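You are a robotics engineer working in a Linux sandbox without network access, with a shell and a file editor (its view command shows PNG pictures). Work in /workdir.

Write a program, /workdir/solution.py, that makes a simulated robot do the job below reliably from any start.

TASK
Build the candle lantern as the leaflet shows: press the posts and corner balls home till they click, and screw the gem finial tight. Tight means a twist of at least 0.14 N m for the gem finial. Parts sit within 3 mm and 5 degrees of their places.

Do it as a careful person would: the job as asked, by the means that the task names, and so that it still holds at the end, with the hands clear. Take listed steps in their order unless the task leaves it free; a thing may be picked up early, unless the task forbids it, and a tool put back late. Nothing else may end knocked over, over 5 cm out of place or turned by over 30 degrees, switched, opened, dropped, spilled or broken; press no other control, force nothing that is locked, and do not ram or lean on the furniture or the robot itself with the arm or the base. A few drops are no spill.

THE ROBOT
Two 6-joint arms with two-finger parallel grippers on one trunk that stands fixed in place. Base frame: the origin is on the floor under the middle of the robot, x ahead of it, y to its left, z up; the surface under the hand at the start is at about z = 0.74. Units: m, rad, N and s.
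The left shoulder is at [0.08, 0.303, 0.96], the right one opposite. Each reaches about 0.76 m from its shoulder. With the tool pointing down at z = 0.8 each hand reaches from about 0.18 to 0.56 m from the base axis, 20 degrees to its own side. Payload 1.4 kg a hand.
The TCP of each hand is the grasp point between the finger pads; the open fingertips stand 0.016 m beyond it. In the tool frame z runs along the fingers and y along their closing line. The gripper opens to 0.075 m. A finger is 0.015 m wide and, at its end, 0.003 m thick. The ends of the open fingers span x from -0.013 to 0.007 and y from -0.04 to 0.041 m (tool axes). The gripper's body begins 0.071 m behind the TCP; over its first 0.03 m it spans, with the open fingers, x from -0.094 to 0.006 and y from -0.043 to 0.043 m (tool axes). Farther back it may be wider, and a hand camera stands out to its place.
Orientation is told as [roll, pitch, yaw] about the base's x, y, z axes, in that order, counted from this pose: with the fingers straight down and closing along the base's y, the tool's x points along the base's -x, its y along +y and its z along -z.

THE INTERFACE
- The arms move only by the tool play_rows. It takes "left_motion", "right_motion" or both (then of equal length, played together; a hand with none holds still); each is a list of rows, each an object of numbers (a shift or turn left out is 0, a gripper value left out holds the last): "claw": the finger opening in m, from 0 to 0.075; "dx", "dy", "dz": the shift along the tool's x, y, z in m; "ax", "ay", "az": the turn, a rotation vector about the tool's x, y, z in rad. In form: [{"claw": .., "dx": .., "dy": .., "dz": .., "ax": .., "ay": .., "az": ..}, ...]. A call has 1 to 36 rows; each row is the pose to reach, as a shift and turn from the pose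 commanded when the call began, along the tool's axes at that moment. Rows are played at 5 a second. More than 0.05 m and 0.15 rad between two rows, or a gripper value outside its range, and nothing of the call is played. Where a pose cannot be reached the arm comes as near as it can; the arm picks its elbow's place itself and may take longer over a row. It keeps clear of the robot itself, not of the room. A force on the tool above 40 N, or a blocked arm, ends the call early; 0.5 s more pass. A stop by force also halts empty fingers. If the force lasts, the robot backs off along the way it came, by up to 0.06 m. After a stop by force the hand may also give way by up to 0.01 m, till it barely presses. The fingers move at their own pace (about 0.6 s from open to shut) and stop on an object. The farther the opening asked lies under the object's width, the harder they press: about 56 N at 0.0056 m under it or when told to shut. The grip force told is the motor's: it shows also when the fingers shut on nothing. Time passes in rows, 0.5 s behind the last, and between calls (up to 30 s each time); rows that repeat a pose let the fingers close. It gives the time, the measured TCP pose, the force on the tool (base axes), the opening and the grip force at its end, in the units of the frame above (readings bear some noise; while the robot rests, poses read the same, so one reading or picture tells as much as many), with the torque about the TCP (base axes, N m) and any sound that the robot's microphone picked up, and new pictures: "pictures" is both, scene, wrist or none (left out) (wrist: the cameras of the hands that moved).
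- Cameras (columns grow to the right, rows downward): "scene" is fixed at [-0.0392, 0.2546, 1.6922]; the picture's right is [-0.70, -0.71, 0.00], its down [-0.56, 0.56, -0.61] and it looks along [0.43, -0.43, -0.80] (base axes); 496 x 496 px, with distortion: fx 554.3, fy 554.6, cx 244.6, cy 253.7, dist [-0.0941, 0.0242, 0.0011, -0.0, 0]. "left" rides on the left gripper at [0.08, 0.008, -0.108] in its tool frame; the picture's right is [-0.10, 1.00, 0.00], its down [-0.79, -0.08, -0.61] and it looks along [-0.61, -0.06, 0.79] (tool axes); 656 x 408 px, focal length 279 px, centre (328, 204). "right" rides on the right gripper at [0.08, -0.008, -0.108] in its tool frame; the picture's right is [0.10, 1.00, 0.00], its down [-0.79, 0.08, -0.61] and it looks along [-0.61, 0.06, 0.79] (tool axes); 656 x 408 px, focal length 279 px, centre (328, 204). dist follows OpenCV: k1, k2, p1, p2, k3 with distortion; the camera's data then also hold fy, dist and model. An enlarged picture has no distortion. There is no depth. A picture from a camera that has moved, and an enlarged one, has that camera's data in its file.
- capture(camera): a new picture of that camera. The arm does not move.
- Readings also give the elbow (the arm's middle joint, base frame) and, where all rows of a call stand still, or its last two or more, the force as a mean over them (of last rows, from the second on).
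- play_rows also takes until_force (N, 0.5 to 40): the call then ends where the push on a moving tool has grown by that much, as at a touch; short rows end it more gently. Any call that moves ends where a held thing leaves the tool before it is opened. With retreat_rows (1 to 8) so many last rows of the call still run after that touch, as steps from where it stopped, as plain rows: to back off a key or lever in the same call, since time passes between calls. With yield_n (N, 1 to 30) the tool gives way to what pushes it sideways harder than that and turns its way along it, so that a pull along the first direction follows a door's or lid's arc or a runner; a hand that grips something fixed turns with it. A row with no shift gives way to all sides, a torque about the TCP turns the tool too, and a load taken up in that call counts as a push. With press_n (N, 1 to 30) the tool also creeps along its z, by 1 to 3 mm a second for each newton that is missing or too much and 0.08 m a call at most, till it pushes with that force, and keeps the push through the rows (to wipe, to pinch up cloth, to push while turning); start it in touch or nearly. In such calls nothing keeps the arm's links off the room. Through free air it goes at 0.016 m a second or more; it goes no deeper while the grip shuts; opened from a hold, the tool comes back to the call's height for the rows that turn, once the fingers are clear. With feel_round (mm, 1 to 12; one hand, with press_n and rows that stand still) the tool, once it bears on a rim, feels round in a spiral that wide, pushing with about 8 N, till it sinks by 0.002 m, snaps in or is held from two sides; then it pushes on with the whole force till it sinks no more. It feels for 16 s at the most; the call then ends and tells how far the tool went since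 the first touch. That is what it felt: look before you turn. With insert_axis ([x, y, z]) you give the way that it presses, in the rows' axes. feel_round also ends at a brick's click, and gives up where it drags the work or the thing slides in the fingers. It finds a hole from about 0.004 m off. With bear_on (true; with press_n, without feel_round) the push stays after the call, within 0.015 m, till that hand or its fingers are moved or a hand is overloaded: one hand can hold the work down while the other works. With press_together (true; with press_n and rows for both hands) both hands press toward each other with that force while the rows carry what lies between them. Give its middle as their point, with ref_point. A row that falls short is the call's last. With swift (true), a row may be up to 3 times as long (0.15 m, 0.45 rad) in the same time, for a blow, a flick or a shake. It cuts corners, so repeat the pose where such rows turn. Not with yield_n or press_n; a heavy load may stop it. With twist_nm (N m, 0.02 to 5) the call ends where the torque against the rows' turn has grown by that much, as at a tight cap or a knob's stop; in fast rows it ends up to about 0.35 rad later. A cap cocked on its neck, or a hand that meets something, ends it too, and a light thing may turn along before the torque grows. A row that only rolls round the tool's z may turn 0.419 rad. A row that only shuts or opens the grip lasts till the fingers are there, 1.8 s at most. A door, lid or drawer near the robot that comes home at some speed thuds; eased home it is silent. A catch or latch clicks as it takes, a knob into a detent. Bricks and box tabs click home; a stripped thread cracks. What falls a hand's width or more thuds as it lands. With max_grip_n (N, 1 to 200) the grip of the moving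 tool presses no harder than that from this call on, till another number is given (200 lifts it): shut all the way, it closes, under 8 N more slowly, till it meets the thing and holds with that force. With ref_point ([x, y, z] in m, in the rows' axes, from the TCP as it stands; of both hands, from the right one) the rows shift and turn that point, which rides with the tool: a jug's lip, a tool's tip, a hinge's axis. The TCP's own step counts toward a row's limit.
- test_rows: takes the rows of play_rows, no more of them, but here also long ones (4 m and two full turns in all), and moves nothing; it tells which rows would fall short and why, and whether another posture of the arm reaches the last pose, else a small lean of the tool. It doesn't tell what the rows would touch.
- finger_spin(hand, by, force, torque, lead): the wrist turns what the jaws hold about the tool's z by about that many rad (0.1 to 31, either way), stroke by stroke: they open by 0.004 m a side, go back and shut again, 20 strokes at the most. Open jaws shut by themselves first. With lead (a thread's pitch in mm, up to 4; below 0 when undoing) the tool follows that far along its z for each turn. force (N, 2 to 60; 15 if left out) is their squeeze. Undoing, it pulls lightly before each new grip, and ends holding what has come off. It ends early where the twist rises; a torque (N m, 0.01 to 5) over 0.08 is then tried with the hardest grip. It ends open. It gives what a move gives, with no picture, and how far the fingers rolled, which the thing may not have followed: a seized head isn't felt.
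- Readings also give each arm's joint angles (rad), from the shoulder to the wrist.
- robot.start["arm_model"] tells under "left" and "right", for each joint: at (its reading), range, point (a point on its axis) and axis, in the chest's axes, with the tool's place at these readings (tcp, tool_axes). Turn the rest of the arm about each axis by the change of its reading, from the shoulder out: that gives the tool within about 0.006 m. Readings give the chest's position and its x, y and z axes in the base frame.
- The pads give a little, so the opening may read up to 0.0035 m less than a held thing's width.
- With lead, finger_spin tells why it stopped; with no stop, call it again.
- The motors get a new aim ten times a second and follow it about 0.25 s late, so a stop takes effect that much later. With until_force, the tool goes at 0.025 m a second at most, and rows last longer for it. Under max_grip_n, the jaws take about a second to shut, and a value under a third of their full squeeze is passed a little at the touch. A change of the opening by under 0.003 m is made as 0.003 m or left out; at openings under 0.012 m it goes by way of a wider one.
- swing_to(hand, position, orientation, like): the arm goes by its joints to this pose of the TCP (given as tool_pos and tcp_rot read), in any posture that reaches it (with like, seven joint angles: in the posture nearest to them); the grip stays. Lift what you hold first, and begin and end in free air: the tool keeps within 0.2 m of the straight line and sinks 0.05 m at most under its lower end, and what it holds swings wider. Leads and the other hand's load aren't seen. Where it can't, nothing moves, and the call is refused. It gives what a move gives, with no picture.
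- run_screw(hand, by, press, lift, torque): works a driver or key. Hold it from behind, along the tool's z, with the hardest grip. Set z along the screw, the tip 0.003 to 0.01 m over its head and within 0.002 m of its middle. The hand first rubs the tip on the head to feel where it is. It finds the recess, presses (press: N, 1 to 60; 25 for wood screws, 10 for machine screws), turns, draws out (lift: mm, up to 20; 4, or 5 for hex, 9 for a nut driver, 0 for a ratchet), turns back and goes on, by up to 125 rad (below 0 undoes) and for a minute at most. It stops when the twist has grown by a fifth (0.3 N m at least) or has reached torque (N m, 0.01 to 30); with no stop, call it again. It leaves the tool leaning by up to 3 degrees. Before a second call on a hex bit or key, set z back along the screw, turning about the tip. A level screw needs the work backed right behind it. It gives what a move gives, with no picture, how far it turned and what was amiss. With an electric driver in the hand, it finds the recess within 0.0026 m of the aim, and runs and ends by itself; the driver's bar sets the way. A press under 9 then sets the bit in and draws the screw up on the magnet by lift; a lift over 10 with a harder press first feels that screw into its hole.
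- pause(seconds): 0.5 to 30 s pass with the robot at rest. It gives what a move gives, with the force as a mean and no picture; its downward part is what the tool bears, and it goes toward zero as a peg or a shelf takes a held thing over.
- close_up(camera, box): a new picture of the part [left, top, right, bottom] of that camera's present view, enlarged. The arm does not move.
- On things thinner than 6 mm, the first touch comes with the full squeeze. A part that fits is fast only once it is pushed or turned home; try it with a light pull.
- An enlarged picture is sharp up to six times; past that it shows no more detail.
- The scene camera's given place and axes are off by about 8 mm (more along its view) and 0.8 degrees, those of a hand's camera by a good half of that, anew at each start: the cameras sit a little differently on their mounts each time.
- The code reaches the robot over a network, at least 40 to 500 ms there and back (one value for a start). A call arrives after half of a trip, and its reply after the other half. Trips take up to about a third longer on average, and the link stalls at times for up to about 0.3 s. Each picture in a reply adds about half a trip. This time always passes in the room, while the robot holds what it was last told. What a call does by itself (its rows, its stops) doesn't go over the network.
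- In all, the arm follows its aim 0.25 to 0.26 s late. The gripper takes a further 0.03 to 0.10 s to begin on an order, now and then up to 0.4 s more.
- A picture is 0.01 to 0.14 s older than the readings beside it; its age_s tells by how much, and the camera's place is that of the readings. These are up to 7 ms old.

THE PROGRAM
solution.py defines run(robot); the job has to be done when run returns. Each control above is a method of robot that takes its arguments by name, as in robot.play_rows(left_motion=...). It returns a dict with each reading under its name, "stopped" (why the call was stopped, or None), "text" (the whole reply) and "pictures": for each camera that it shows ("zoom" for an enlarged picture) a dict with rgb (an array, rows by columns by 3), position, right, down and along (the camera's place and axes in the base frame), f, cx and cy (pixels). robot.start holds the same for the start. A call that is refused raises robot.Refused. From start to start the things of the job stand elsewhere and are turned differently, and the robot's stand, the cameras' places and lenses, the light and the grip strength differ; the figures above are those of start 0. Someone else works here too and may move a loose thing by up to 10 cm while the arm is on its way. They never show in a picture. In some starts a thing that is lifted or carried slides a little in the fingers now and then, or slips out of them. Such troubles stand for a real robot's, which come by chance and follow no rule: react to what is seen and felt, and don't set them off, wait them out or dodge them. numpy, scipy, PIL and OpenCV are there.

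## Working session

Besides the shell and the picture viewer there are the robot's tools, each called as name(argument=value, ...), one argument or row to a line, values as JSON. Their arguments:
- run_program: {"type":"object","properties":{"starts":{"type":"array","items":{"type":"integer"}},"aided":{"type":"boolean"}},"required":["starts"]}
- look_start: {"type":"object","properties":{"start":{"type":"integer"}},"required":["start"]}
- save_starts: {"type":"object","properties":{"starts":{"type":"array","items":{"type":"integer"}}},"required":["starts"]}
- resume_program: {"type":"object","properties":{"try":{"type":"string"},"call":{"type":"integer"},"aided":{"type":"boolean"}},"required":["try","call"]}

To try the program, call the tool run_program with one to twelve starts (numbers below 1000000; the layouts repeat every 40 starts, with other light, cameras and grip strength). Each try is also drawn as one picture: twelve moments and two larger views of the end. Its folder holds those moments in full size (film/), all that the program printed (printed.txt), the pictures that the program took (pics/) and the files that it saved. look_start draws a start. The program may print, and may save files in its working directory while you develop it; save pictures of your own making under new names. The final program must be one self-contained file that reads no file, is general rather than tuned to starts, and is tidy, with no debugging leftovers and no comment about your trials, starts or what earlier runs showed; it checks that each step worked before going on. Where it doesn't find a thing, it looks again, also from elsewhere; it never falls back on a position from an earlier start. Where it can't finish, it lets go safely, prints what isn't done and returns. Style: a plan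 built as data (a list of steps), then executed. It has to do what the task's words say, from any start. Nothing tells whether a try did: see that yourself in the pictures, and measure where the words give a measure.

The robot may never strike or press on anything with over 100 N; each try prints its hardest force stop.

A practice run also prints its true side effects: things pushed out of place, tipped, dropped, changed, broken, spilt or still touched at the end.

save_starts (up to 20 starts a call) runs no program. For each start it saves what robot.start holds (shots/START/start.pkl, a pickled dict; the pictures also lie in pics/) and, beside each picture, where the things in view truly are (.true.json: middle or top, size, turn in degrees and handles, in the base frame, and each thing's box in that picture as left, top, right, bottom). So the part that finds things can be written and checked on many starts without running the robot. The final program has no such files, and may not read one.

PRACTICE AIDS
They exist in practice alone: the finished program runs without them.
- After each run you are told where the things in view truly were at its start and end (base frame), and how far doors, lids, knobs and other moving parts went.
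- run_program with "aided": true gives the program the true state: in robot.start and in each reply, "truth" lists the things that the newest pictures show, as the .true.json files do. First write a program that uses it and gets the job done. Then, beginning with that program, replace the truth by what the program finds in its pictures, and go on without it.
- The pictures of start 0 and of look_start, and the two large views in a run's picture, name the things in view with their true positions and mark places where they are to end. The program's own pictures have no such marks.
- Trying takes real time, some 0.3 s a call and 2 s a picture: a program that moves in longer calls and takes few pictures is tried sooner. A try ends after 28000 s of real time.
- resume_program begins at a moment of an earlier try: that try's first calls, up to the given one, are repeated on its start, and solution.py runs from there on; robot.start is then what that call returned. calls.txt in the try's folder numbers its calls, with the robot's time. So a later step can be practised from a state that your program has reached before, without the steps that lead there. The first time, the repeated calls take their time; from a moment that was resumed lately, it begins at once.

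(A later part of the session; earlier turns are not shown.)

```bash
cd /workdir && ls -la . src dev && wc -l src/*.py
```

```text
.:
total 80
drwxr-xr-x  9 agent agent  4096 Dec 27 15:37 .
drwxr-xr-x 22 root  root   4096 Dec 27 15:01 ..
drwxr-xr-x  2 agent agent  4096 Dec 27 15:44 dev
-rw-r--r--  1 agent agent   684 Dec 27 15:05 mont.py
drwxr-xr-x  2 agent agent  4096 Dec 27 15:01 pics
drwxr-xr-x 18 agent agent  4096 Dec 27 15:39 runs
drwxr-xr-x 22 agent agent  4096 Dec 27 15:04 shots
-rw-r--r--  1 agent agent 35264 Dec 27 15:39 solution.py
drwxr-xr-x  2 agent agent  4096 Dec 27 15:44 src
drwxr-xr-x  3 agent agent  4096 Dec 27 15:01 start0
drwxr-xr-x  2 agent agent  4096 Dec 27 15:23 tmp

dev:
total 140
drwxr-xr-x 2 agent agent 4096 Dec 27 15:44 .
drwxr-xr-x 9 agent agent 4096 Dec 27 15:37 ..
-rw-r--r-- 1 agent agent  884 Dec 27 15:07 e1.py
-rw-r--r-- 1 agent agent 1326 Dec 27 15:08 e2.py
-rw-r--r-- 1 agent agent 1881 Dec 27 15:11 e3.py
-rw-r--r-- 1 agent agent 1451 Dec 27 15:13 e4.py
-rw-r--r-- 1 agent agent 1238 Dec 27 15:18 e5.py
-rw-r--r-- 1 agent agent  536 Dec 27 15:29 e6.py
-rw-r--r-- 1 agent agent  958 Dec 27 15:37 e7.py
-rw-r--r-- 1 agent agent 1057 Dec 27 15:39 e8.py
-rw-r--r-- 1 agent agent 2963 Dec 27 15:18 ex2.py
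-rw-r--r-- 1 agent agent 4369 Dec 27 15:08 exlib.py
-rw-r--r-- 1 agent agent 5296 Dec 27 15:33 geo0.py
-rw-r--r-- 1 agent agent  644 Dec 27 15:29 lay.py
-rw-r--r-- 1 agent agent  282 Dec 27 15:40 load.py
-rw-r--r-- 1 agent agent 1014 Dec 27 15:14 plat.py
-rw-r--r-- 1 agent agent 1801 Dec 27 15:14 plat2.py
-rw-r--r-- 1 agent agent 1574 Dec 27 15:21 shapefit.py
-rw-r--r-- 1 agent agent  966 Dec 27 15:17 t1.py
-rw-r--r-- 1 agent agent 1135 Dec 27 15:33 t10.py
-rw-r--r-- 1 agent agent 1232 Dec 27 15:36 t11.py
-rw-r--r-- 1 agent agent 1785 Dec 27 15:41 t12.py
-rw-r--r-- 1 agent agent 1150 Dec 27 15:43 t13.py
-rw-r--r-- 1 agent agent 2370 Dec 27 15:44 t14.py
-rw-r--r-- 1 agent agent  869 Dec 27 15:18 t2.py
-rw-r--r-- 1 agent agent 1000 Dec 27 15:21 t3.py
-rw-r--r-- 1 agent agent  924 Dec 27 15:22 t4.py
-rw-r--r-- 1 agent agent 2811 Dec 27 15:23 t5.py
-rw-r--r-- 1 agent agent  457 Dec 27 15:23 t6.py
-rw-r--r-- 1 agent agent  796 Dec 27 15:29 t7.py
-rw-r--r-- 1 agent agent  366 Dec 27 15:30 t8.py
-rw-r--r-- 1 agent agent 3591 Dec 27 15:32 t9.py
-rw-r--r-- 1 agent agent  510 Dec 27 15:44 truth.py

src:
total 68
drwxr-xr-x 2 agent agent  4096 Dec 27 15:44 .
drwxr-xr-x 9 agent agent  4096 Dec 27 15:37 ..
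-rw-r--r-- 1 agent agent  2125 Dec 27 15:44 a_geom.py
-rw-r--r-- 1 agent agent  6812 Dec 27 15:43 b_shape.py
-rw-r--r-- 1 agent agent  7930 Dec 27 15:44 c_parts.py
-rw-r--r-- 1 agent agent 10492 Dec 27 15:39 d_vision.py
-rw-r--r-- 1 agent agent  4315 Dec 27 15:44 e_kin.py
-rw-r--r-- 1 agent agent  3446 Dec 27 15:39 f_belief.py
-rw-r--r-- 1 agent agent  7359 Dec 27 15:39 g_arm.py
-rw-r--r-- 1 agent agent  7955 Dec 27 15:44 h_room.py
   88 src/a_geom.py
  129 src/b_shape.py
  148 src/c_parts.py
  197 src/d_vision.py
   79 src/e_kin.py
   95 src/f_belief.py
  146 src/g_arm.py
  140 src/h_room.py
 1022 total
```

```bash
cd /workdir && cat src/a_geom.py src/b_shape.py src/c_parts.py
```

```text
import functools
import itertools
import math

import cv2
import numpy as np
from scipy.linalg import block_diag
from scipy.sparse.csgraph import dijkstra
from scipy.spatial import ConvexHull
from scipy.spatial.transform import Rotation

# ---------------------------------------------------------------------------
# Poses
# ---------------------------------------------------------------------------

MM = 0.001
DEG = math.pi / 180
UP = np.array([0.0, 0.0, 1.0])
FINGERS_DOWN = np.diag([-1.0, 1.0, -1.0])


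def unit(v):
    v = np.asarray(v, float)
    return v / np.maximum(np.linalg.norm(v, axis=-1, keepdims=True), 1e-12)


def turn(vector):
    return cv2.Rodrigues(np.asarray(vector, float))[0]


def turn_of(R):
    return Rotation.from_matrix(R).as_rotvec()


def pose(p=(0, 0, 0), R=None):
    T = np.eye(4)
    T[:3, 3] = p
    if R is not None:
        T[:3, :3] = R
    return T


def yawed(angle):
    return pose(R=turn(UP * angle))


def inv(T):
    return pose(-T[:3, :3].T @ T[:3, 3], T[:3, :3].T)


def moved(T, points):
    return np.asarray(points, float) @ T[:3, :3].T + T[:3, 3]


def raised(T, height):
    return pose(UP * height) @ T


def nudged(T, step):
    """T shifted by step[:3] and turned by step[3:] about its own origin, in the outer axes."""
    return pose(T[:3, 3] + step[:3], turn(step[3:]) @ T[:3, :3])


def gap(A, B):
    """The step that nudges B onto A."""
    return np.r_[A[:3, 3] - B[:3, 3], turn_of(A[:3, :3] @ B[:3, :3].T)]


def cross_matrix(v):
    return np.array([[0, -v[2], v[1]], [v[2], 0, -v[0]], [-v[1], v[0], 0]])


def yaw_of(T):
    return math.atan2(T[1, 0] - T[0, 1], T[0, 0] + T[1, 1])


def tilt_of(T):
    return math.acos(np.clip(T[2, 2], -1, 1))


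def tool_pose(p, yaw=0.0, tilt=0.0, lean=0.0):
    """Fingers down, then leant about the finger width, tilted away from the camera, and yawed."""
    return pose(p, turn([0, 0, yaw]) @ turn([0, -tilt, 0]) @ turn([lean, 0, 0]) @ FINGERS_DOWN)


def spread(shift, angle):
    """A pose covariance from standard deviations."""
    return np.diag(np.r_[np.broadcast_to(shift, 3), np.broadcast_to(angle, 3)] ** 2)


# ---------------------------------------------------------------------------
# Shapes: edges for the cameras, convex solids for occlusion and clearance
# ---------------------------------------------------------------------------

def hull_planes(corners):
    planes = ConvexHull(corners).equations
    return planes[np.unique(np.round(planes, 5), axis=0, return_index=True)[1]]


def box_corners(x, y, z):
    return np.array(list(itertools.product(x, y, z)), float)


class Shape:
    """Built from profiles given in mm as (half width, height, weight of that rim), bottom to top
    along the outside; a rim of weight 0 is not looked for."""

    def __init__(self, spacing=2.0):
        self.spacing = spacing
        self.marks = np.zeros((0, 14))
        self.cones, self.spheres, self.solids, self.corners = [], [], [], []

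    def line(self, a, b, normal_a, normal_b, weight=1.0, dark=0):
        """dark: +1 if the side of normal_b looks darker than that of normal_a, -1 if lighter."""
        a, b = np.array(a, float), np.array(b, float)
        length = np.linalg.norm(b - a)
        count = max(1, round(length / self.spacing))
        share = weight * min(1.0, length / count / self.spacing)
        tangent = unit(b - a)
        if np.dot(np.cross(normal_a, normal_b), tangent) < 0:
            tangent = -tangent
        rest = np.r_[tangent, unit(normal_a), unit(normal_b), share, dark]
        if weight > 0:
            at = a + np.outer((np.arange(count) + 0.5) / count, b - a)
            self.marks = np.vstack([self.marks, np.c_[at * MM, np.tile(rest, (count, 1))]])
        return self

    def lathe(self, profile, sides=0, at=(0, 0), ribs=1.0, stretch=(1, 1), dark=0, phase=0.5):
        """A body of revolution (sides=0) or a prism with that many sides."""
        count = sides or max(12, round(2 * math.pi * max(p[0] for p in profile) / self.spacing))
        angles = (np.arange(count + 1) + phase) * 2 * math.pi / count
        ring = np.c_[np.cos(angles), np.sin(angles)]
        faces = unit(ring[1:] + ring[:-1])
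        ring = ring / math.cos(math.pi / count) * stretch
        slopes = [unit([q[1] - p[1], p[0] - q[0]]) for p, q in zip(profile, profile[1:])]

        def corner(level, k):
            return np.r_[at + ring[k] * profile[level][0], profile[level][1]]

        def normal(level, k):
            return np.r_[faces[k % count] * slopes[level][0], slopes[level][1]]

        for level, k in itertools.product(range(1, len(profile) - 1), range(count)):
            self.line(corner(level, k), corner(level, k + 1), normal(level - 1, k), normal(level, k),
                      profile[level][2], dark)
        for level, (p, q) in enumerate(zip(profile, profile[1:])):
            if p[1] == q[1] or not ribs:
                continue
            if sides:
                for k in range(count):
                    self.line(corner(level, k), corner(level + 1, k), normal(level, k - 1), normal(level, k), ribs)
            elif q[1] > p[1]:
                self.cones.append((np.array(at) * MM, np.array([p[:2], q[:2]]) * MM, ribs))
        return self

    def solid(self, corners):
        corners = np.array(corners, float) * MM
        self.solids.append(hull_planes(corners))
        self.corners.append(corners)
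        return self

    def block(self, profile, sides=12, at=(0, 0), phase=0.5):
        angles = (np.arange(sides) + phase) * 2 * math.pi / sides
        ring = np.c_[np.cos(angles), np.sin(angles)] / (math.cos(math.pi / sides) if sides < 12 else 1)
        return self.solid([np.r_[at + r * point, z] for r, z in profile for point in ring])

    def box(self, x, y, z, top=1.0, foot=0.2, ribs=0.3):
        profile = [(0, z[0], 0), (1, z[0], foot), (1, z[1], top), (0, z[1], 0)]
        self.lathe(profile, 4, (np.mean(x), np.mean(y)), ribs, (np.ptp(x) / 2, np.ptp(y) / 2))
        return self.solid(box_corners(x, y, z))

    def edges(self, eye):
        """Points, tangents, weights and dark sides of the edges turned towards an eye (own frame)."""
        m = self.marks
        sight = unit(eye - m[:, :3])
        facing_a, facing_b = (m[:, 6:9] * sight).sum(1), (m[:, 9:12] * sight).sum(1)
        keep = np.maximum(facing_a, facing_b) > 0.02
        sliver = (np.minimum(facing_a, facing_b) > 0) & (np.minimum(facing_a, facing_b) < 0.08)
        found = [np.c_[m[:, :6], m[:, 12] * np.where(sliver, 0.3, 1), m[:, 13]][keep]]
        for at, ((r0, z0), (r1, z1)), weight in self.cones:
            out, up = unit([z1 - z0, r0 - r1])
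            flat = eye[:2] - at
            cosine = (out * r0 - up * (eye[2] - z0)) / (out * np.linalg.norm(flat) + 1e-12)
            if abs(cosine) < 0.95:
                count = max(1, round((z1 - z0) / MM / self.spacing))
                for side in (1, -1):
                    angle = math.atan2(flat[1], flat[0]) + side * math.acos(cosine)
                    way = np.array([math.cos(angle), math.sin(angle)])
                    a, b = np.r_[at + r0 * way, z0], np.r_[at + r1 * way, z1]
                    points = a + np.outer((np.arange(count) + 0.5) / count, b - a)
                    found.append(np.c_[points, np.tile(np.r_[unit(b - a), weight, 0], (count, 1))])
        for radius, cut in self.spheres:
            distance = np.linalg.norm(eye)
            a = unit(np.cross(eye, np.eye(3)[np.argmin(np.abs(eye))]))
            b = np.cross(eye / distance, a)
            angles = np.linspace(0, 2 * math.pi, 72, endpoint=False)[:, None]
            rim = np.cos(angles) * a + np.sin(angles) * b
            points = eye * (radius / distance) ** 2 + rim * radius * math.sqrt(1 - (radius / distance) ** 2)
            found.append(np.c_[points, np.cross(eye / distance, rim), np.ones(72), np.zeros(72)][points[:, 2] > cut])
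        found = np.vstack(found)
        return found[:, :3], found[:, 3:6], found[:, 6], found[:, 7]

    def hides(self, eye, points, margin=-0.25 * MM):
        """Which points lie behind or inside the solids, grown by the margin (own frame)."""
        hidden = np.zeros(len(points), bool)
        for planes in self.solids:
            at_eye = planes[:, :3] @ eye + planes[:, 3] - margin
            at_point = points @ planes[:, :3].T + planes[:, 3] - margin
            crossing = at_eye / np.where(at_eye == at_point, 1e-12, at_eye - at_point)
            enter = np.where((at_eye > 0) & (at_point <= 0), crossing, 0).max(1)
            leave = np.where((at_eye <= 0) & (at_point > 0), crossing, 1).min(1)
            hidden |= (enter < leave) & ~((at_eye > 0) & (at_point > 0)).any(1)
        return hidden

    def distance(self, points):
        """A lower bound of each point's distance to the solids, negative inside (own frame)."""
        return np.min([(points @ planes[:, :3].T + planes[:, 3]).max(1) for planes in self.solids], axis=0)


# ---------------------------------------------------------------------------
# The kit (mm; each part's z is up as it sits in the lantern)
# ---------------------------------------------------------------------------

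TABLE = 0.74
MAT = 8 * MM
CORNERS = np.array([(1, 1), (-1, 1), (-1, -1), (1, -1)])
QUARTERS = [turn(UP * k * math.pi / 2) for k in range(4)]
RACK_PLACES = (-102, -34, 34, 102)
X, Y, Z = np.eye(3)


def plinth_shape():
    s = Shape().lathe([(0, 1, 0), (70, 1, 0.2), (70, 5, 0.5), (66, 5, 0), (66, 21, 1), (0, 21, 0)], 4, ribs=0.5)
    s.lathe([(66, 21, 0), (31.7, 21, 0.2), (31.7, 26, 0.6), (27.1, 26, 0.6), (27.1, 21, 0)], ribs=0)
    for corner in CORNERS:
        s.lathe([(9, 21, 0), (5.25, 21, 2), (5.25, 10, 0)], 4, 50 * corner, ribs=0, dark=1)
    return s.block([(66, 0), (66, 21)], 4).block([(70, 0), (70, 5)], 4).block([(31.7, 21), (31.7, 26)])


def cup_shape():
    s = Shape().lathe([(0, 0, 0), (26, 0, 0.7), (26, 24, 1), (21.1, 24, 1), (19.6, 22.5, 0)])
    return s.block([(26, 0), (26, 24)])


def candle_shape():
    s = Shape().lathe([(0, 0, 0), (19, 0, 1), (19, 45.5, 0), (18.4, 46.5, 1), (0, 46.5, 0)])
    s.lathe([(2, 47, 0), (4.5, 52, 0), (0.7, 67, 0)])
    return s.block([(19, 0), (19, 46)]).block([(3.5, 46), (0.5, 67)], 4)


def post_shape():
    s = Shape()
    for R in QUARTERS:
        s.line(R @ (9, 9, 0), R @ (9, 9, 98), R @ X, R @ Y)
        for out, side in (R.T[:2], R.T[1::-1]):
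            foot, flare, mouth = 9 * out + 2 * side, 9 * out + 2 * side + 94 * Z, 9 * out + 4 * side + 98 * Z
            s.line(foot, flare, out, -side, 0.7).line(flare, mouth, out, Z / 2 - side)
            s.line(mouth, 9 * (out + side) + 98 * Z, out, Z, 2).line(mouth, 4 * (out + side) + 98 * Z, Z, Z / 2 - side, 2)
            s.line(foot, 9 * (out + side), out, -Z, 2)
        s.solid(np.vstack([box_corners((2, 9), (2, 9), (0, 94)), box_corners((4, 9), (4, 9), (98,))]) @ R.T)
    s.lathe([(9, 98, 0), (3.7, 98, 1), (3.7, 103, 0), (2.2, 105, 1), (0, 105, 0)]).block([(3.7, 98), (3.7, 103), (2.2, 105)])
    s.lathe([(0, -12, 0), (3.5, -12, 1), (5, -10, 1), (5, 0, 0)], 4)
    return s.block([(3.5, -12), (5, -10), (5, 0)], 4).block([(4, 0), (4, 98)], 4)


def pane_shape():
    s = Shape(3).box((-44, 44), (-1.5, 1.5), (0, 98), 1, 1, 1)
    window = np.array([(-36, 0, 8), (36, 0, 8), (36, 0, 90), (-36, 0, 90)])
    for face, (a, b) in itertools.product((Y, -Y), zip(window, np.roll(window, -1, 0))):
        s.line(a + 1.5 * face, b + 1.5 * face, face, face + 0.01 * (49 * Z - (a + b) / 2), 0.5)
    return s


def frame_shape():
    s = Shape().lathe([(37, 14, 0), (37, 0, 0.3), (64, 0, 0.5), (64, 14, 1), (37, 14, 1), (37, 0, 0)], 4, ribs=0.5)
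    for corner, R in zip(CORNERS, QUARTERS):
        s.lathe([(9, 14, 0), (2.9, 14, 1), (2.9, 20.6, 0), (2, 21.7, 1), (0, 21.7, 0)], 0, 53 * corner)
        s.solid(box_corners((37, 64), (-64, 64), (0, 14)) @ R.T).block([(2.9, 14), (2.9, 21.7)], 4, 53 * corner)
    return s


def ball_shape():
    s = Shape(1).lathe([(3.2, 0, 0), (3.2, -7, 0.5), (4.2, -8, 1), (8.26, -8, 1), (11.5, -2, 0)], ribs=0)
    s.spheres.append((11.5 * MM, -8 * MM))
    return s.block([(8.26, -8), (11, -3), (11, 3), (8, 8), (3, 11)])


def roof_shape():
    s = Shape().lathe([(0, 0, 0), (40, 0, 1), (15, 18, 0.7), (15, 34, 1), (0, 34, 0)], 4)
    s.lathe([(9, 34, 0), (2.4, 34, 1), (2.4, 42, 0), (1.8, 43, 0.5), (0, 43, 0)]).block([(2.2, 34), (2.2, 43)], 4)
    return s.block([(40, 0), (15, 18)], 4).block([(15, 18), (15, 34)], 4).block([(36, -10), (36, 0)], 4)


def finial_shape():
    profile = [(7.8, 0), (13, 5), (13, 16), (7.5, 24)]
    s = Shape(1.5).lathe([(0, 0, 0)] + [(*p, 1) for p in profile] + [(0, 24, 0)], 8)
    return s.lathe([(2.6, 3, 0), (2.6, 0, 2), (7, 0, 0)], ribs=0, dark=-1).block(profile, 8)


def rack_shape():
    """The tray of the walls; its origin is on the table, in the middle of the row of posts."""
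    s = Shape(6).box((-143, 150), (-30, 188), (0, 8), ribs=0).box((150, 156), (-30, 188), (0, 32), 0.3, 0, 0.3)
    s.box((-120, 120), (-15.5, 15.5), (8, 22), 0.7)
    for x, side in itertools.product(RACK_PLACES, (1, -1)):
        s.box((x + 2 * side, x + 8 * side)[::side], (76, 164), (8, 20), 0.3, 0.1)
    return s


def tray_shape():
    return Shape(6).box((-145, 145), (-128.5, 128.5), (0, 8), ribs=0).box((145, 151), (-128.5, 128.5), (0, 32), 0.3, 0, 0.3)


# A finger's sections: z, the x of its back edge, and the y of its inner and outer face.
FINGER = np.array([(16, -6.5, 0, 2.8), (-11, -30, 0.8, 7.6), (-25, -53, 1.7, 13.5), (-35, -95, 2.4, 17.6),
                   (-50, -95, 3, 24)])
FINGER_FRONT = 5.6


@functools.lru_cache(maxsize=None)
def hand_shape(opening):
    """The gripper at an opening in whole tenths of a mm; its edges are those that its own camera sees."""
    s = Shape()
    for side in (1, -1):
        def at(x, y, z):
            return x, side * (y + opening / 20), z
        for a, b, other, weight in (((0, 16), (2.8, 16), Z, 3), ((2.8, 16), (7.6, -11), side * Y, 1),
                                    ((7.6, -11), (19.7, -40), side * Y, 1), ((0, 16), (0.8, -11), -side * Y, 0.3),
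                                    ((0.8, -11), (2.7, -40), -side * Y, 0.3)):
            s.line(at(FINGER_FRONT, *a), at(FINGER_FRONT, *b), X, other, weight)
        s.line(at(-6.5, 0, 16), at(-30.3, 0.7, -12), -side * Y, Z - X).line(at(-6.5, 0, 16), at(FINGER_FRONT, 0, 16), -side * Y, Z)
        for pair in zip(FINGER, FINGER[1:]):
            s.solid([at(x, y, z) for z, back, *faces in pair for x in (back, FINGER_FRONT) for y in faces])
    half = max(46, opening / 20 + 24)
    s.solid(box_corners((-97, 8), (-half, half), (-85, -50))).solid(box_corners((-97, -10), (-33, 33), (-200, -85)))
    return s


class Kind:
    """spins: how many turns about z look the same (0: round). rests: tilt and height of the origin for each way
    that it can lie. It is gripped along its y, where it is width thick, at one of the pinches (x, y, z, cost),
    with the fingertips reaching depth beyond. entry: how far above its seat it comes clear."""

    def __init__(self, shape, spins, rests=((0, 0),), width=0, pinches=(), depth=0, entry=0, leans=(0,)):
        self.shape, self.spins, self.width, self.entry = shape, spins, width * MM, entry * MM
        self.rests = [pose(UP * height * MM, turn(Y * tilt * DEG)) for tilt, height in rests]
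        self.corners = np.vstack(shape.corners)
        self.middle = (self.corners.min(0) + self.corners.max(0)) / 2
        self.radius = np.linalg.norm(self.corners - self.middle, axis=1).max()
        self.turns = np.array([yawed(a) for a in np.linspace(0, 2 * math.pi, spins or 24, endpoint=False)])
        self.pad = np.array([-1, 0, FINGER[0, 0] - depth]) * MM
        ways = list(itertools.product(pinches, np.arange(-180, 180, 12), leans))
        self.grasps = np.array([tool_pose(np.array(pinch[:3]) * MM, 0, tilt * DEG, lean * DEG) @ pose(-self.pad)
                                for pinch, tilt, lean in ways])
        self.awkward = np.array([pinch[3] + (lean / 20) ** 2 for pinch, _, lean in ways])


RACK, TRAY, PLINTH = Kind(rack_shape(), 1), Kind(tray_shape(), 1), Kind(plinth_shape(), 4)
CUP = Kind(cup_shape(), 0, ((0, 0), (180, 24), (90, 26)), 52, [(0, 0, 17, 0)], 8, 5)
CANDLE = Kind(candle_shape(), 0, ((0, 0), (90, 19)), 38, [(0, 0, 36, 0), (0, 0, 14, 0.5)], 9, 21)
POST = Kind(post_shape(), 4, ((90, 9),), 18, [(0, 0, 87, 0), (0, 0, 45, 3)], 8, 12)
PANE = Kind(pane_shape(), 2, (), 3, [(0, 0, 88, 0), (18, 0, 88, 1), (-18, 0, 88, 1)], 10, 105)
FRAME = Kind(frame_shape(), 4, ((0, 0),), 27, [(0, y, z, z / 2 - 4) for y in (50.5, -50.5) for z in (8, 10)], 5, 7)
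BALL = Kind(ball_shape(), 0, ((0, 8), (180, 11.5)), 23, [(0, 0, 0, 0)], 4.5, 8, (0, -20, 20))
ROOF = Kind(roof_shape(), 4, ((0, 10),), 30, [(0, 0, 27, 0)], 6, 20)
FINIAL = Kind(finial_shape(), 8, ((0, 0), (180, 24), (90, 13), (124.5, 19.8)), 26, [(0, 0, 11, 0)], 6, 9)
```

```bash
cd /workdir && cat src/d_vision.py src/e_kin.py src/f_belief.py
```

```text
# ---------------------------------------------------------------------------
# Pictures and the fitting of shapes to them
# ---------------------------------------------------------------------------

DIRECTIONS = 12


class Lens:
    """A camera's pinhole data and its place as the robot reads it."""

    def __init__(self, data):
        self.height, self.width = np.shape(data["rgb"])[:2]
        self.f, self.centre = data["f"], np.array([data["cx"], data["cy"]]) - 0.5
        axes = np.array([data["right"], data["down"], data["along"]]).T
        self.read_pose = pose(data["position"], Rotation.from_matrix(axes).as_matrix())

    def project(self, points):
        return points[..., :2] / np.maximum(points[..., 2:], 1e-3) * self.f + self.centre

    def rays(self, pixels):
        flat = (np.asarray(pixels, float) - self.centre) / self.f
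        return unit(np.concatenate([flat, np.ones(flat.shape[:-1] + (1,))], -1))

    def shows(self, points, border=3):
        u, v = np.moveaxis(self.project(points), -1, 0)
        return ((points[..., 2] > 0.03) & (u > border) & (v > border)
                & (u < self.width - 1 - border) & (v < self.height - 1 - border))


class Picture(Lens):
    """One picture with the edge maps derived from it."""

    def __init__(self, data):
        super().__init__(data)
        self.rgb = np.asarray(data["rgb"], np.float32)
        self.soft = cv2.GaussianBlur(self.rgb, (0, 0), 0.8)
        wide = cv2.GaussianBlur(self.rgb, (0, 0), 1.2)
        self.slopes = [cv2.Sobel(wide, cv2.CV_32F, 1 - k, k) / 8 for k in (0, 1)]
        steepness = np.sqrt((self.slopes[0] ** 2 + self.slopes[1] ** 2).mean(2))
        self.floor = float(np.clip(2.2 * np.median(steepness), 1.5, 4.0))
        self.maps = {}

    def sample(self, pixels):
        pixels = np.asarray(pixels, np.float32)
        return cv2.remap(self.soft, pixels.reshape(len(pixels), -1, 2), None, cv2.INTER_LINEAR,
                         borderMode=cv2.BORDER_REPLICATE).reshape(pixels.shape[:-1] + (3,))

    def edge_maps(self, slack):
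        """Per direction, how well an edge within about slack pixels stands out from its surroundings."""
        if 0 not in self.maps:
            xx, yy, xy = ((a * b).mean(2) for a, b in ((self.slopes[0],) * 2, (self.slopes[1],) * 2, self.slopes))
            root = np.sqrt((xx - yy) ** 2 + 4 * xy ** 2)
            strength = root / (root + self.floor ** 2)
            angle = np.arctan2(2 * xy, xx - yy)
            self.maps[0] = np.array([strength * np.maximum(np.cos(angle - 2 * math.pi * k / DIRECTIONS), 0) ** 4
                                     for k in range(DIRECTIONS)], np.float32)
        if slack not in self.maps:
            disc = cv2.getStructuringElement(cv2.MORPH_ELLIPSE, (2 * (slack // 2) + 1,) * 2)
            near = [cv2.GaussianBlur(cv2.dilate(m, disc), (0, 0), 0.5 * slack) for m in self.maps[0]]
            self.maps[slack] = np.array([m - 0.5 * cv2.blur(m, (8 * slack + 15,) * 2) for m in near])
        return self.maps[slack]

    def edge_score(self, slack, pixels, directions):
        u, v = np.rint(pixels[..., 0]).astype(np.int32), np.rint(pixels[..., 1]).astype(np.int32)
        inside = (u >= 0) & (v >= 0) & (u < self.width) & (v < self.height)
        index = (directions * self.height + v) * self.width + u
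        return self.edge_maps(slack).take(index, mode="clip") * inside


def direction_bins(normals):
    return np.rint(np.arctan2(normals[..., 1], normals[..., 0]) * DIRECTIONS / math.pi).astype(np.int32) % DIRECTIONS


class Outline:
    """The edges of a shape at pose T that a camera can see, as they would lie in a picture."""

    def __init__(self, picture, camera, shape, T, screens=(), limit=500):
        self.picture = picture
        eye, to_camera = camera[:3, 3], inv(camera)
        own_eye = moved(inv(T), eye)
        points, tangents, weights, dark = shape.edges(own_eye)
        self.whole = weights.sum()
        keep = np.flatnonzero(picture.shows(moved(to_camera @ T, points), 5))
        keep = keep[~shape.hides(own_eye, points[keep])]
        for screen, place, margin in screens:
            keep = keep[~screen.hides(moved(inv(place), eye), moved(inv(place) @ T, points[keep]), margin)]
        self.seen = weights[keep].sum()
        if len(keep) > limit:
            keep = keep[np.linspace(0, len(keep) - 1, limit).astype(int)]
        self.points, self.weights, self.dark = points[keep], weights[keep], dark[keep]
        world = moved(T, self.points)
        c = moved(to_camera, world)
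        self.pixels = picture.project(c)
        lens = np.zeros((len(c), 2, 3))
        lens[:, 0, 0] = lens[:, 1, 1] = 1
        lens[:, :, 2] = -c[:, :2] / c[:, 2:]
        self.scale = picture.f / c[:, 2]
        lens = lens * self.scale[:, None, None] @ to_camera[:3, :3]
        self.flow = np.concatenate([lens, np.cross((world - T[:3, 3])[:, None], lens)], 2)
        along = np.einsum("nij,nj->ni", lens, tangents[keep] @ T[:3, :3].T)
        self.weights = self.weights * np.clip(1.5 * np.linalg.norm(along, axis=1) / self.scale, 0, 1)
        self.along = unit(along)
        self.normals = self.along[:, ::-1] * [1, -1]
        self.jacobian = np.einsum("ni,nij->nj", self.normals, self.flow)

    def candidates(self, reach):
        """Offsets and strengths of the picture's edges on a line across each point."""
        steps = np.arange(-reach - 2, reach + 3.0)
        pixels = (self.pixels[:, None, None] + steps[:, None, None] * self.normals[:, None, None]
                  + np.array([-2.0, 0, 2])[:, None] * self.along[:, None, None])
        colours = self.picture.sample(pixels)
        across = (colours[:, 2:] - colours[:, :-2]).mean(2) / 2
        lengthwise = (colours[:, 1:-1, 2] - colours[:, 1:-1, 0]) / 4
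        steep = np.sqrt((across ** 2).mean(2))
        left, mid, right = steep[:, :-2], steep[:, 1:-1], steep[:, 2:]
        offsets = steps[2:-2] + np.clip(0.5 * (left - right) / np.minimum(left - 2 * mid + right, -1e-6), -0.5, 0.5)
        strength = mid ** 2 / (mid ** 2 + self.picture.floor ** 2 + 6 * (lengthwise[:, 1:-1] ** 2).mean(2))
        wrong_side = self.dark[:, None] * across[:, 1:-1].sum(2) > 0
        strength = strength * ((mid > left) & (mid >= right)) * np.where(wrong_side, 0.15, 1)
        return offsets, strength * (0.6 + 0.4 * mid / (mid.max(1, keepdims=True) + 1e-6))


class Fit:
    """A fitted pose; info is what the pictures alone tell about it, around the point T nudged by pull."""

    def __init__(self, T, info=None, pull=None, support=0.0, seen=0.0, score=-1.0):
        self.T, self.info, self.pull, self.support, self.seen, self.score = T, info, pull, support, seen, score


def rough_steps(outlines, cov, wanted):
    """The few most promising steps from the outlines' pose, by a coarse-to-fine random search."""
    flow = np.concatenate([o.flow for o in outlines])
    values, vectors = np.linalg.eigh(cov)
    root = vectors * np.sqrt(np.maximum(values, 0))
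    _, travel, axes = np.linalg.svd((flow @ root).reshape(-1, 6) / math.sqrt(len(flow)), full_matrices=False)
    root = root @ axes.T
    slack = 2
    while np.prod(np.maximum(2.2 * travel / slack, 1)) > 3000:
        slack *= 2
    rng = np.random.default_rng(0)
    cells = np.prod(np.maximum(2.2 * travel / slack, 1))
    draws = rng.normal(size=(int(200 + 3 * cells), 6)) * np.where(travel > slack / 3, 1.25, 0)
    draws[0] = 0
    while True:
        score = 0
        for o in outlines:
            shifts = (draws @ (o.flow @ root).reshape(-1, 6).T).astype(np.float32).reshape(len(draws), -1, 2)
            score = score + o.picture.edge_score(slack, o.pixels + shifts, direction_bins(o.normals)) @ o.weights
        score = score / sum(o.weights.sum() for o in outlines) - 0.004 * (draws ** 2).sum(1)
        draws, best = draws[np.argsort(-score)], []
        while len(draws) and len(best) < (wanted if slack == 1 else 12):
            best.append(draws[0])
            draws = draws[np.linalg.norm((draws - draws[0]) * travel, axis=1) > max(2.5, slack)]
        if slack == 1:
            return [root @ z for z in best]
        jitter = rng.normal(size=(150, 1, 6)) * np.minimum(0.45 * slack / np.maximum(travel, 1e-9), 0.8)
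        jitter[0] = 0
        draws, slack = (np.array(best) + jitter).reshape(-1, 6), slack // 2


def refine(pictures, camera, shape, start, prior, cov, screens):
    """Pulls the shape's edges onto the pictures' edges, from a start within a few pixels."""
    T, stiffness = start, np.linalg.inv(cov)
    for widths in ((2.0, 1.6, 1.3, 1.0), (1.0, 0.8, 0.8, 0.8)):
        outlines = [o for o in (Outline(p, camera, shape, T, screens) for p in pictures) if len(o.points) > 3]
        if not outlines:
            return Fit(T)
        offsets, strength = (np.concatenate(part) for part in zip(*(o.candidates(6) for o in outlines)))
        jacobian, weights, scale = (np.concatenate([getattr(o, name) for o in outlines])
                                    for name in ("jacobian", "weights", "scale"))
        variance = (0.4 ** 2 + (0.08 * MM * scale) ** 2) * max(4, weights.sum() / 30)
        step, away = np.zeros(6), gap(T, prior)
        for width in widths:
            misfit = offsets - (jacobian @ step)[:, None]
            match = strength * np.exp(-0.5 * misfit ** 2 / (width ** 2 + (0.1 * MM * scale[:, None]) ** 2))
            share = match / (match.sum(1, keepdims=True) + 0.15)
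            trust = weights * share.sum(1) / variance
            target = (share * offsets).sum(1) / np.maximum(share.sum(1), 1e-9)
            info, pull = jacobian.T * trust @ jacobian, jacobian.T @ (trust * target)
            step = np.linalg.solve(info + stiffness, pull - stiffness @ away)
        T = nudged(T, step)
    support = weights @ match.max(1) / weights.sum()
    away = gap(T, prior)
    seen = min(1.0, sum(o.seen for o in outlines) / outlines[0].whole)
    return Fit(T, info, pull - info @ step, support, seen, support - 0.004 * away @ stiffness @ away)


def fit_shape(pictures, camera, shape, T, cov, screens=(), tries=3):
    """The pose near T (covariance cov) at which the shape explains the pictures best."""
    outlines = [o for o in (Outline(p, camera, shape, T, screens, 200) for p in pictures) if len(o.points) > 3]
    if not outlines:
        return Fit(T)
    fits = [refine(pictures, camera, shape, nudged(T, step), T, cov, screens)
            for step in rough_steps(outlines, cov, tries)]
    return max(fits, key=lambda fit: fit.score)


# ---------------------------------------------------------------------------
# Kinematics
# ---------------------------------------------------------------------------

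class Chain:
    """One arm's geometry. Joints: swing, shoulder, elbow, wrist pitch, wrist side, roll."""

    def __init__(self, model, chest):
        used = [k for k, axis in enumerate(model["axis"]) if any(axis)]
        at, limits = np.array(model["at"])[used], np.array(model["range"])[used]
        base, shoulder, elbow, wrist, side, _ = np.array(model["point"])[used] + chest
        axes, reach = np.array(model["tool_axes"]), np.array(model["tcp"]) + chest - wrist
        pitch_axis, side_axis = np.array(model["axis"])[used][[3, 4]]
        link = unit(np.cross(pitch_axis, side_axis))
        link *= np.sign(link @ (side - wrist))
        self.base = np.r_[base[:2], shoulder[2]]
        self.offset = np.linalg.norm((shoulder - base)[:2])
        self.upper, self.fore = np.linalg.norm(elbow - shoulder), np.linalg.norm(wrist - elbow)
        self.link = link @ (side - wrist)
        self.hand = axes @ (reach - self.link * link) * [1, 0, 1]
        self.crook = at[2] - math.acos(unit(elbow - shoulder) @ unit(wrist - elbow))
        half = np.diff(limits, axis=1)[:, 0] / 2
        self.low = np.r_[-2.5, limits[1, 0], self.crook, -half[3:]]
        self.high = np.r_[2.5, limits[1:3, 1], half[3:]]

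    def frames(self, q):
        """Joint points (..., 6, 3), joint axes (..., 6, 3) and the tool pose (..., 4, 4)."""
        q = np.asarray(q, float)[..., None]
        swing, shoulder, elbow, pitch, side, roll = np.moveaxis(q, -2, 0)
        out = np.concatenate([np.cos(swing), np.sin(swing), 0 * swing], -1)
        across = np.cross(UP, out)

        def way(angle):
            return np.sin(angle) * out + np.cos(angle) * UP

        total = shoulder + elbow + pitch
        points = [self.base + 0 * out, self.base + self.offset * out]
        for length, angle in ((self.upper, shoulder), (self.fore, shoulder + elbow - self.crook), (self.link, total)):
            points.append(points[-1] + length * way(angle))
        back = way(total + math.pi / 2)
        z = np.cos(side) * way(total) - np.sin(side) * across
        x = np.cos(roll) * back + np.sin(roll) * np.cross(z, back)
        T = np.zeros(q.shape[:-2] + (4, 4))
        T[..., :3, :] = np.stack([x, np.cross(z, x), z, points[-1] + self.hand[0] * x + self.hand[2] * z], -1)
        T[..., 3, 3] = 1
        return np.stack(points + points[-1:], -2), np.stack([UP + 0 * out, across, across, across, back, z], -2), T

    def tool(self, q):
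        return self.frames(q)[2]

    def jacobian(self, q):
        points, axes, T = self.frames(q)
        return np.vstack([np.cross(axes, T[:3, 3] - points).T, axes.T])

    def solve(self, T):
        """Joint angles for tool poses, and the room (rad) to the nearest limit; below 0 is out of reach."""
        x, z = T[..., :3, 0], T[..., :3, 2]
        hub = T[..., :3, 3] - self.hand[0] * x - self.hand[2] * z - self.base
        swing = np.arctan2(hub[..., 1], hub[..., 0])
        out = np.stack([np.cos(swing), np.sin(swing), 0 * swing], -1)
        side = -np.arcsin(np.clip((z * np.cross(UP, out)).sum(-1), -1, 1))
        total = np.arctan2((z * out).sum(-1), z[..., 2]) % (2 * math.pi)
        back = np.cos(total)[..., None] * out - np.sin(total)[..., None] * UP
        roll = np.arctan2((x * np.cross(z, back)).sum(-1), (x * back).sum(-1))
        far = np.hypot(hub[..., 0], hub[..., 1]) - self.offset - self.link * np.sin(total)
        high = hub[..., 2] - self.link * np.cos(total)
        cosine = (far ** 2 + high ** 2 - self.upper ** 2 - self.fore ** 2) / (2 * self.upper * self.fore)
        bend = np.arccos(np.clip(cosine, -1, 1))
        shoulder = np.arctan2(far, high) - np.arctan2(self.fore * np.sin(bend), self.upper + self.fore * np.cos(bend))
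        q = np.stack([swing, shoulder, bend + self.crook, total - shoulder - bend - self.crook, side, roll], -1)
        room = np.minimum(q - self.low, self.high - q)
        room[..., 2] = np.minimum(0.8 * (1 - cosine), self.high[2] - q[..., 2])
        return q, room.min(-1)


def read_pose(reply, hand):
    return pose(reply[hand + "_tool_pos"], Rotation.from_euler("xyz", reply[hand + "_tcp_rot"]).as_matrix() @ FINGERS_DOWN)


# ---------------------------------------------------------------------------
# What is known: one Gaussian over the arms' errors and the poses of all bodies
# ---------------------------------------------------------------------------

def carry(A, B):
    """Maps a step of pose A to the step of a pose B that is fixed to it."""
    M = np.eye(6)
    M[:3, 3:] = -cross_matrix(B[:3, 3] - A[:3, 3])
    return M


def both(T):
    """Turns a step from the axes of T into the outer axes."""
    return np.kron(np.eye(2), T[:3, :3])


class Belief:
    """Also serves as the room's frame, the parent of all that stands by itself."""

    def __init__(self):
        self.cov, self.owners = np.zeros((0, 0)), []

    def pose(self):
        return np.eye(4)

    def jacobian(self):
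        return np.zeros((6, len(self.cov)))

    def add(self, owner, cov):
        self.owners.append(owner)
        self.cov = block_diag(self.cov, cov)
        return slice(len(self.cov) - len(cov), len(self.cov))

    def restate(self, slot, rows, noise):
        """Makes a slot's errors a linear function of the present ones, plus noise."""
        mixed = rows @ self.cov
        self.cov[slot], self.cov[:, slot] = mixed, mixed.T
        self.cov[slot, slot] = mixed @ rows.T + noise

    def update(self, H, info, pull):
        shared = self.cov @ H.T
        gain = shared @ np.linalg.inv(np.eye(len(H)) + info @ H @ shared)
        self.cov = self.cov - gain @ info @ shared.T
        self.cov = (self.cov + self.cov.T) / 2
        step = gain @ pull
        for owner in self.owners:
            owner.absorb(step[owner.slot])

    def relation(self, body, frame):
        """The Jacobian and covariance of a body's pose as seen from another frame (room axes)."""
        H = body.jacobian() - carry(frame.pose(), body.pose()) @ frame.jacobian()
        return H, H @ self.cov @ H.T


class Body:
    """A rigid thing at pose T in its parent: the room, a hand or another body."""

    def __init__(self, belief, kind=None, name=""):
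        self.belief, self.kind, self.name = belief, kind, name
        self.parent, self.T = None, np.eye(4)
        self.slot = belief.add(self, np.zeros((6, 6)))

    def pose(self):
        return self.parent.pose() @ self.T

    def jacobian(self):
        outer = self.parent.pose()
        J = carry(outer, outer @ self.T) @ self.parent.jacobian()
        J[:, self.slot] += both(outer)
        return J

    def absorb(self, step):
        self.T = nudged(self.T, step)

    def put(self, parent, T, cov):
        """Starts afresh at T in the parent."""
        self.parent, self.T = parent, T
        self.belief.restate(self.slot, self.belief.jacobian(), cov)

    def attach(self, parent):
        """Changes the parent and keeps all that is known."""
        rows = both(parent.pose()).T @ self.belief.relation(self, parent)[0]
        self.parent, self.T = parent, inv(parent.pose()) @ self.pose()
        self.belief.restate(self.slot, rows, 0)

    def loosen(self, cov):
        self.belief.cov[self.slot, self.slot] += cov

    def expect(self, frame, T, deviations):
        """Takes it as measured that the body is at T in a frame, within deviations along T's own axes."""
        there = frame.pose() @ T
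        info = both(there) @ np.diag(np.asarray(deviations, float) ** -2) @ both(there).T
        self.belief.update(self.belief.relation(self, frame)[0], info, info @ gap(there, self.pose()))
```

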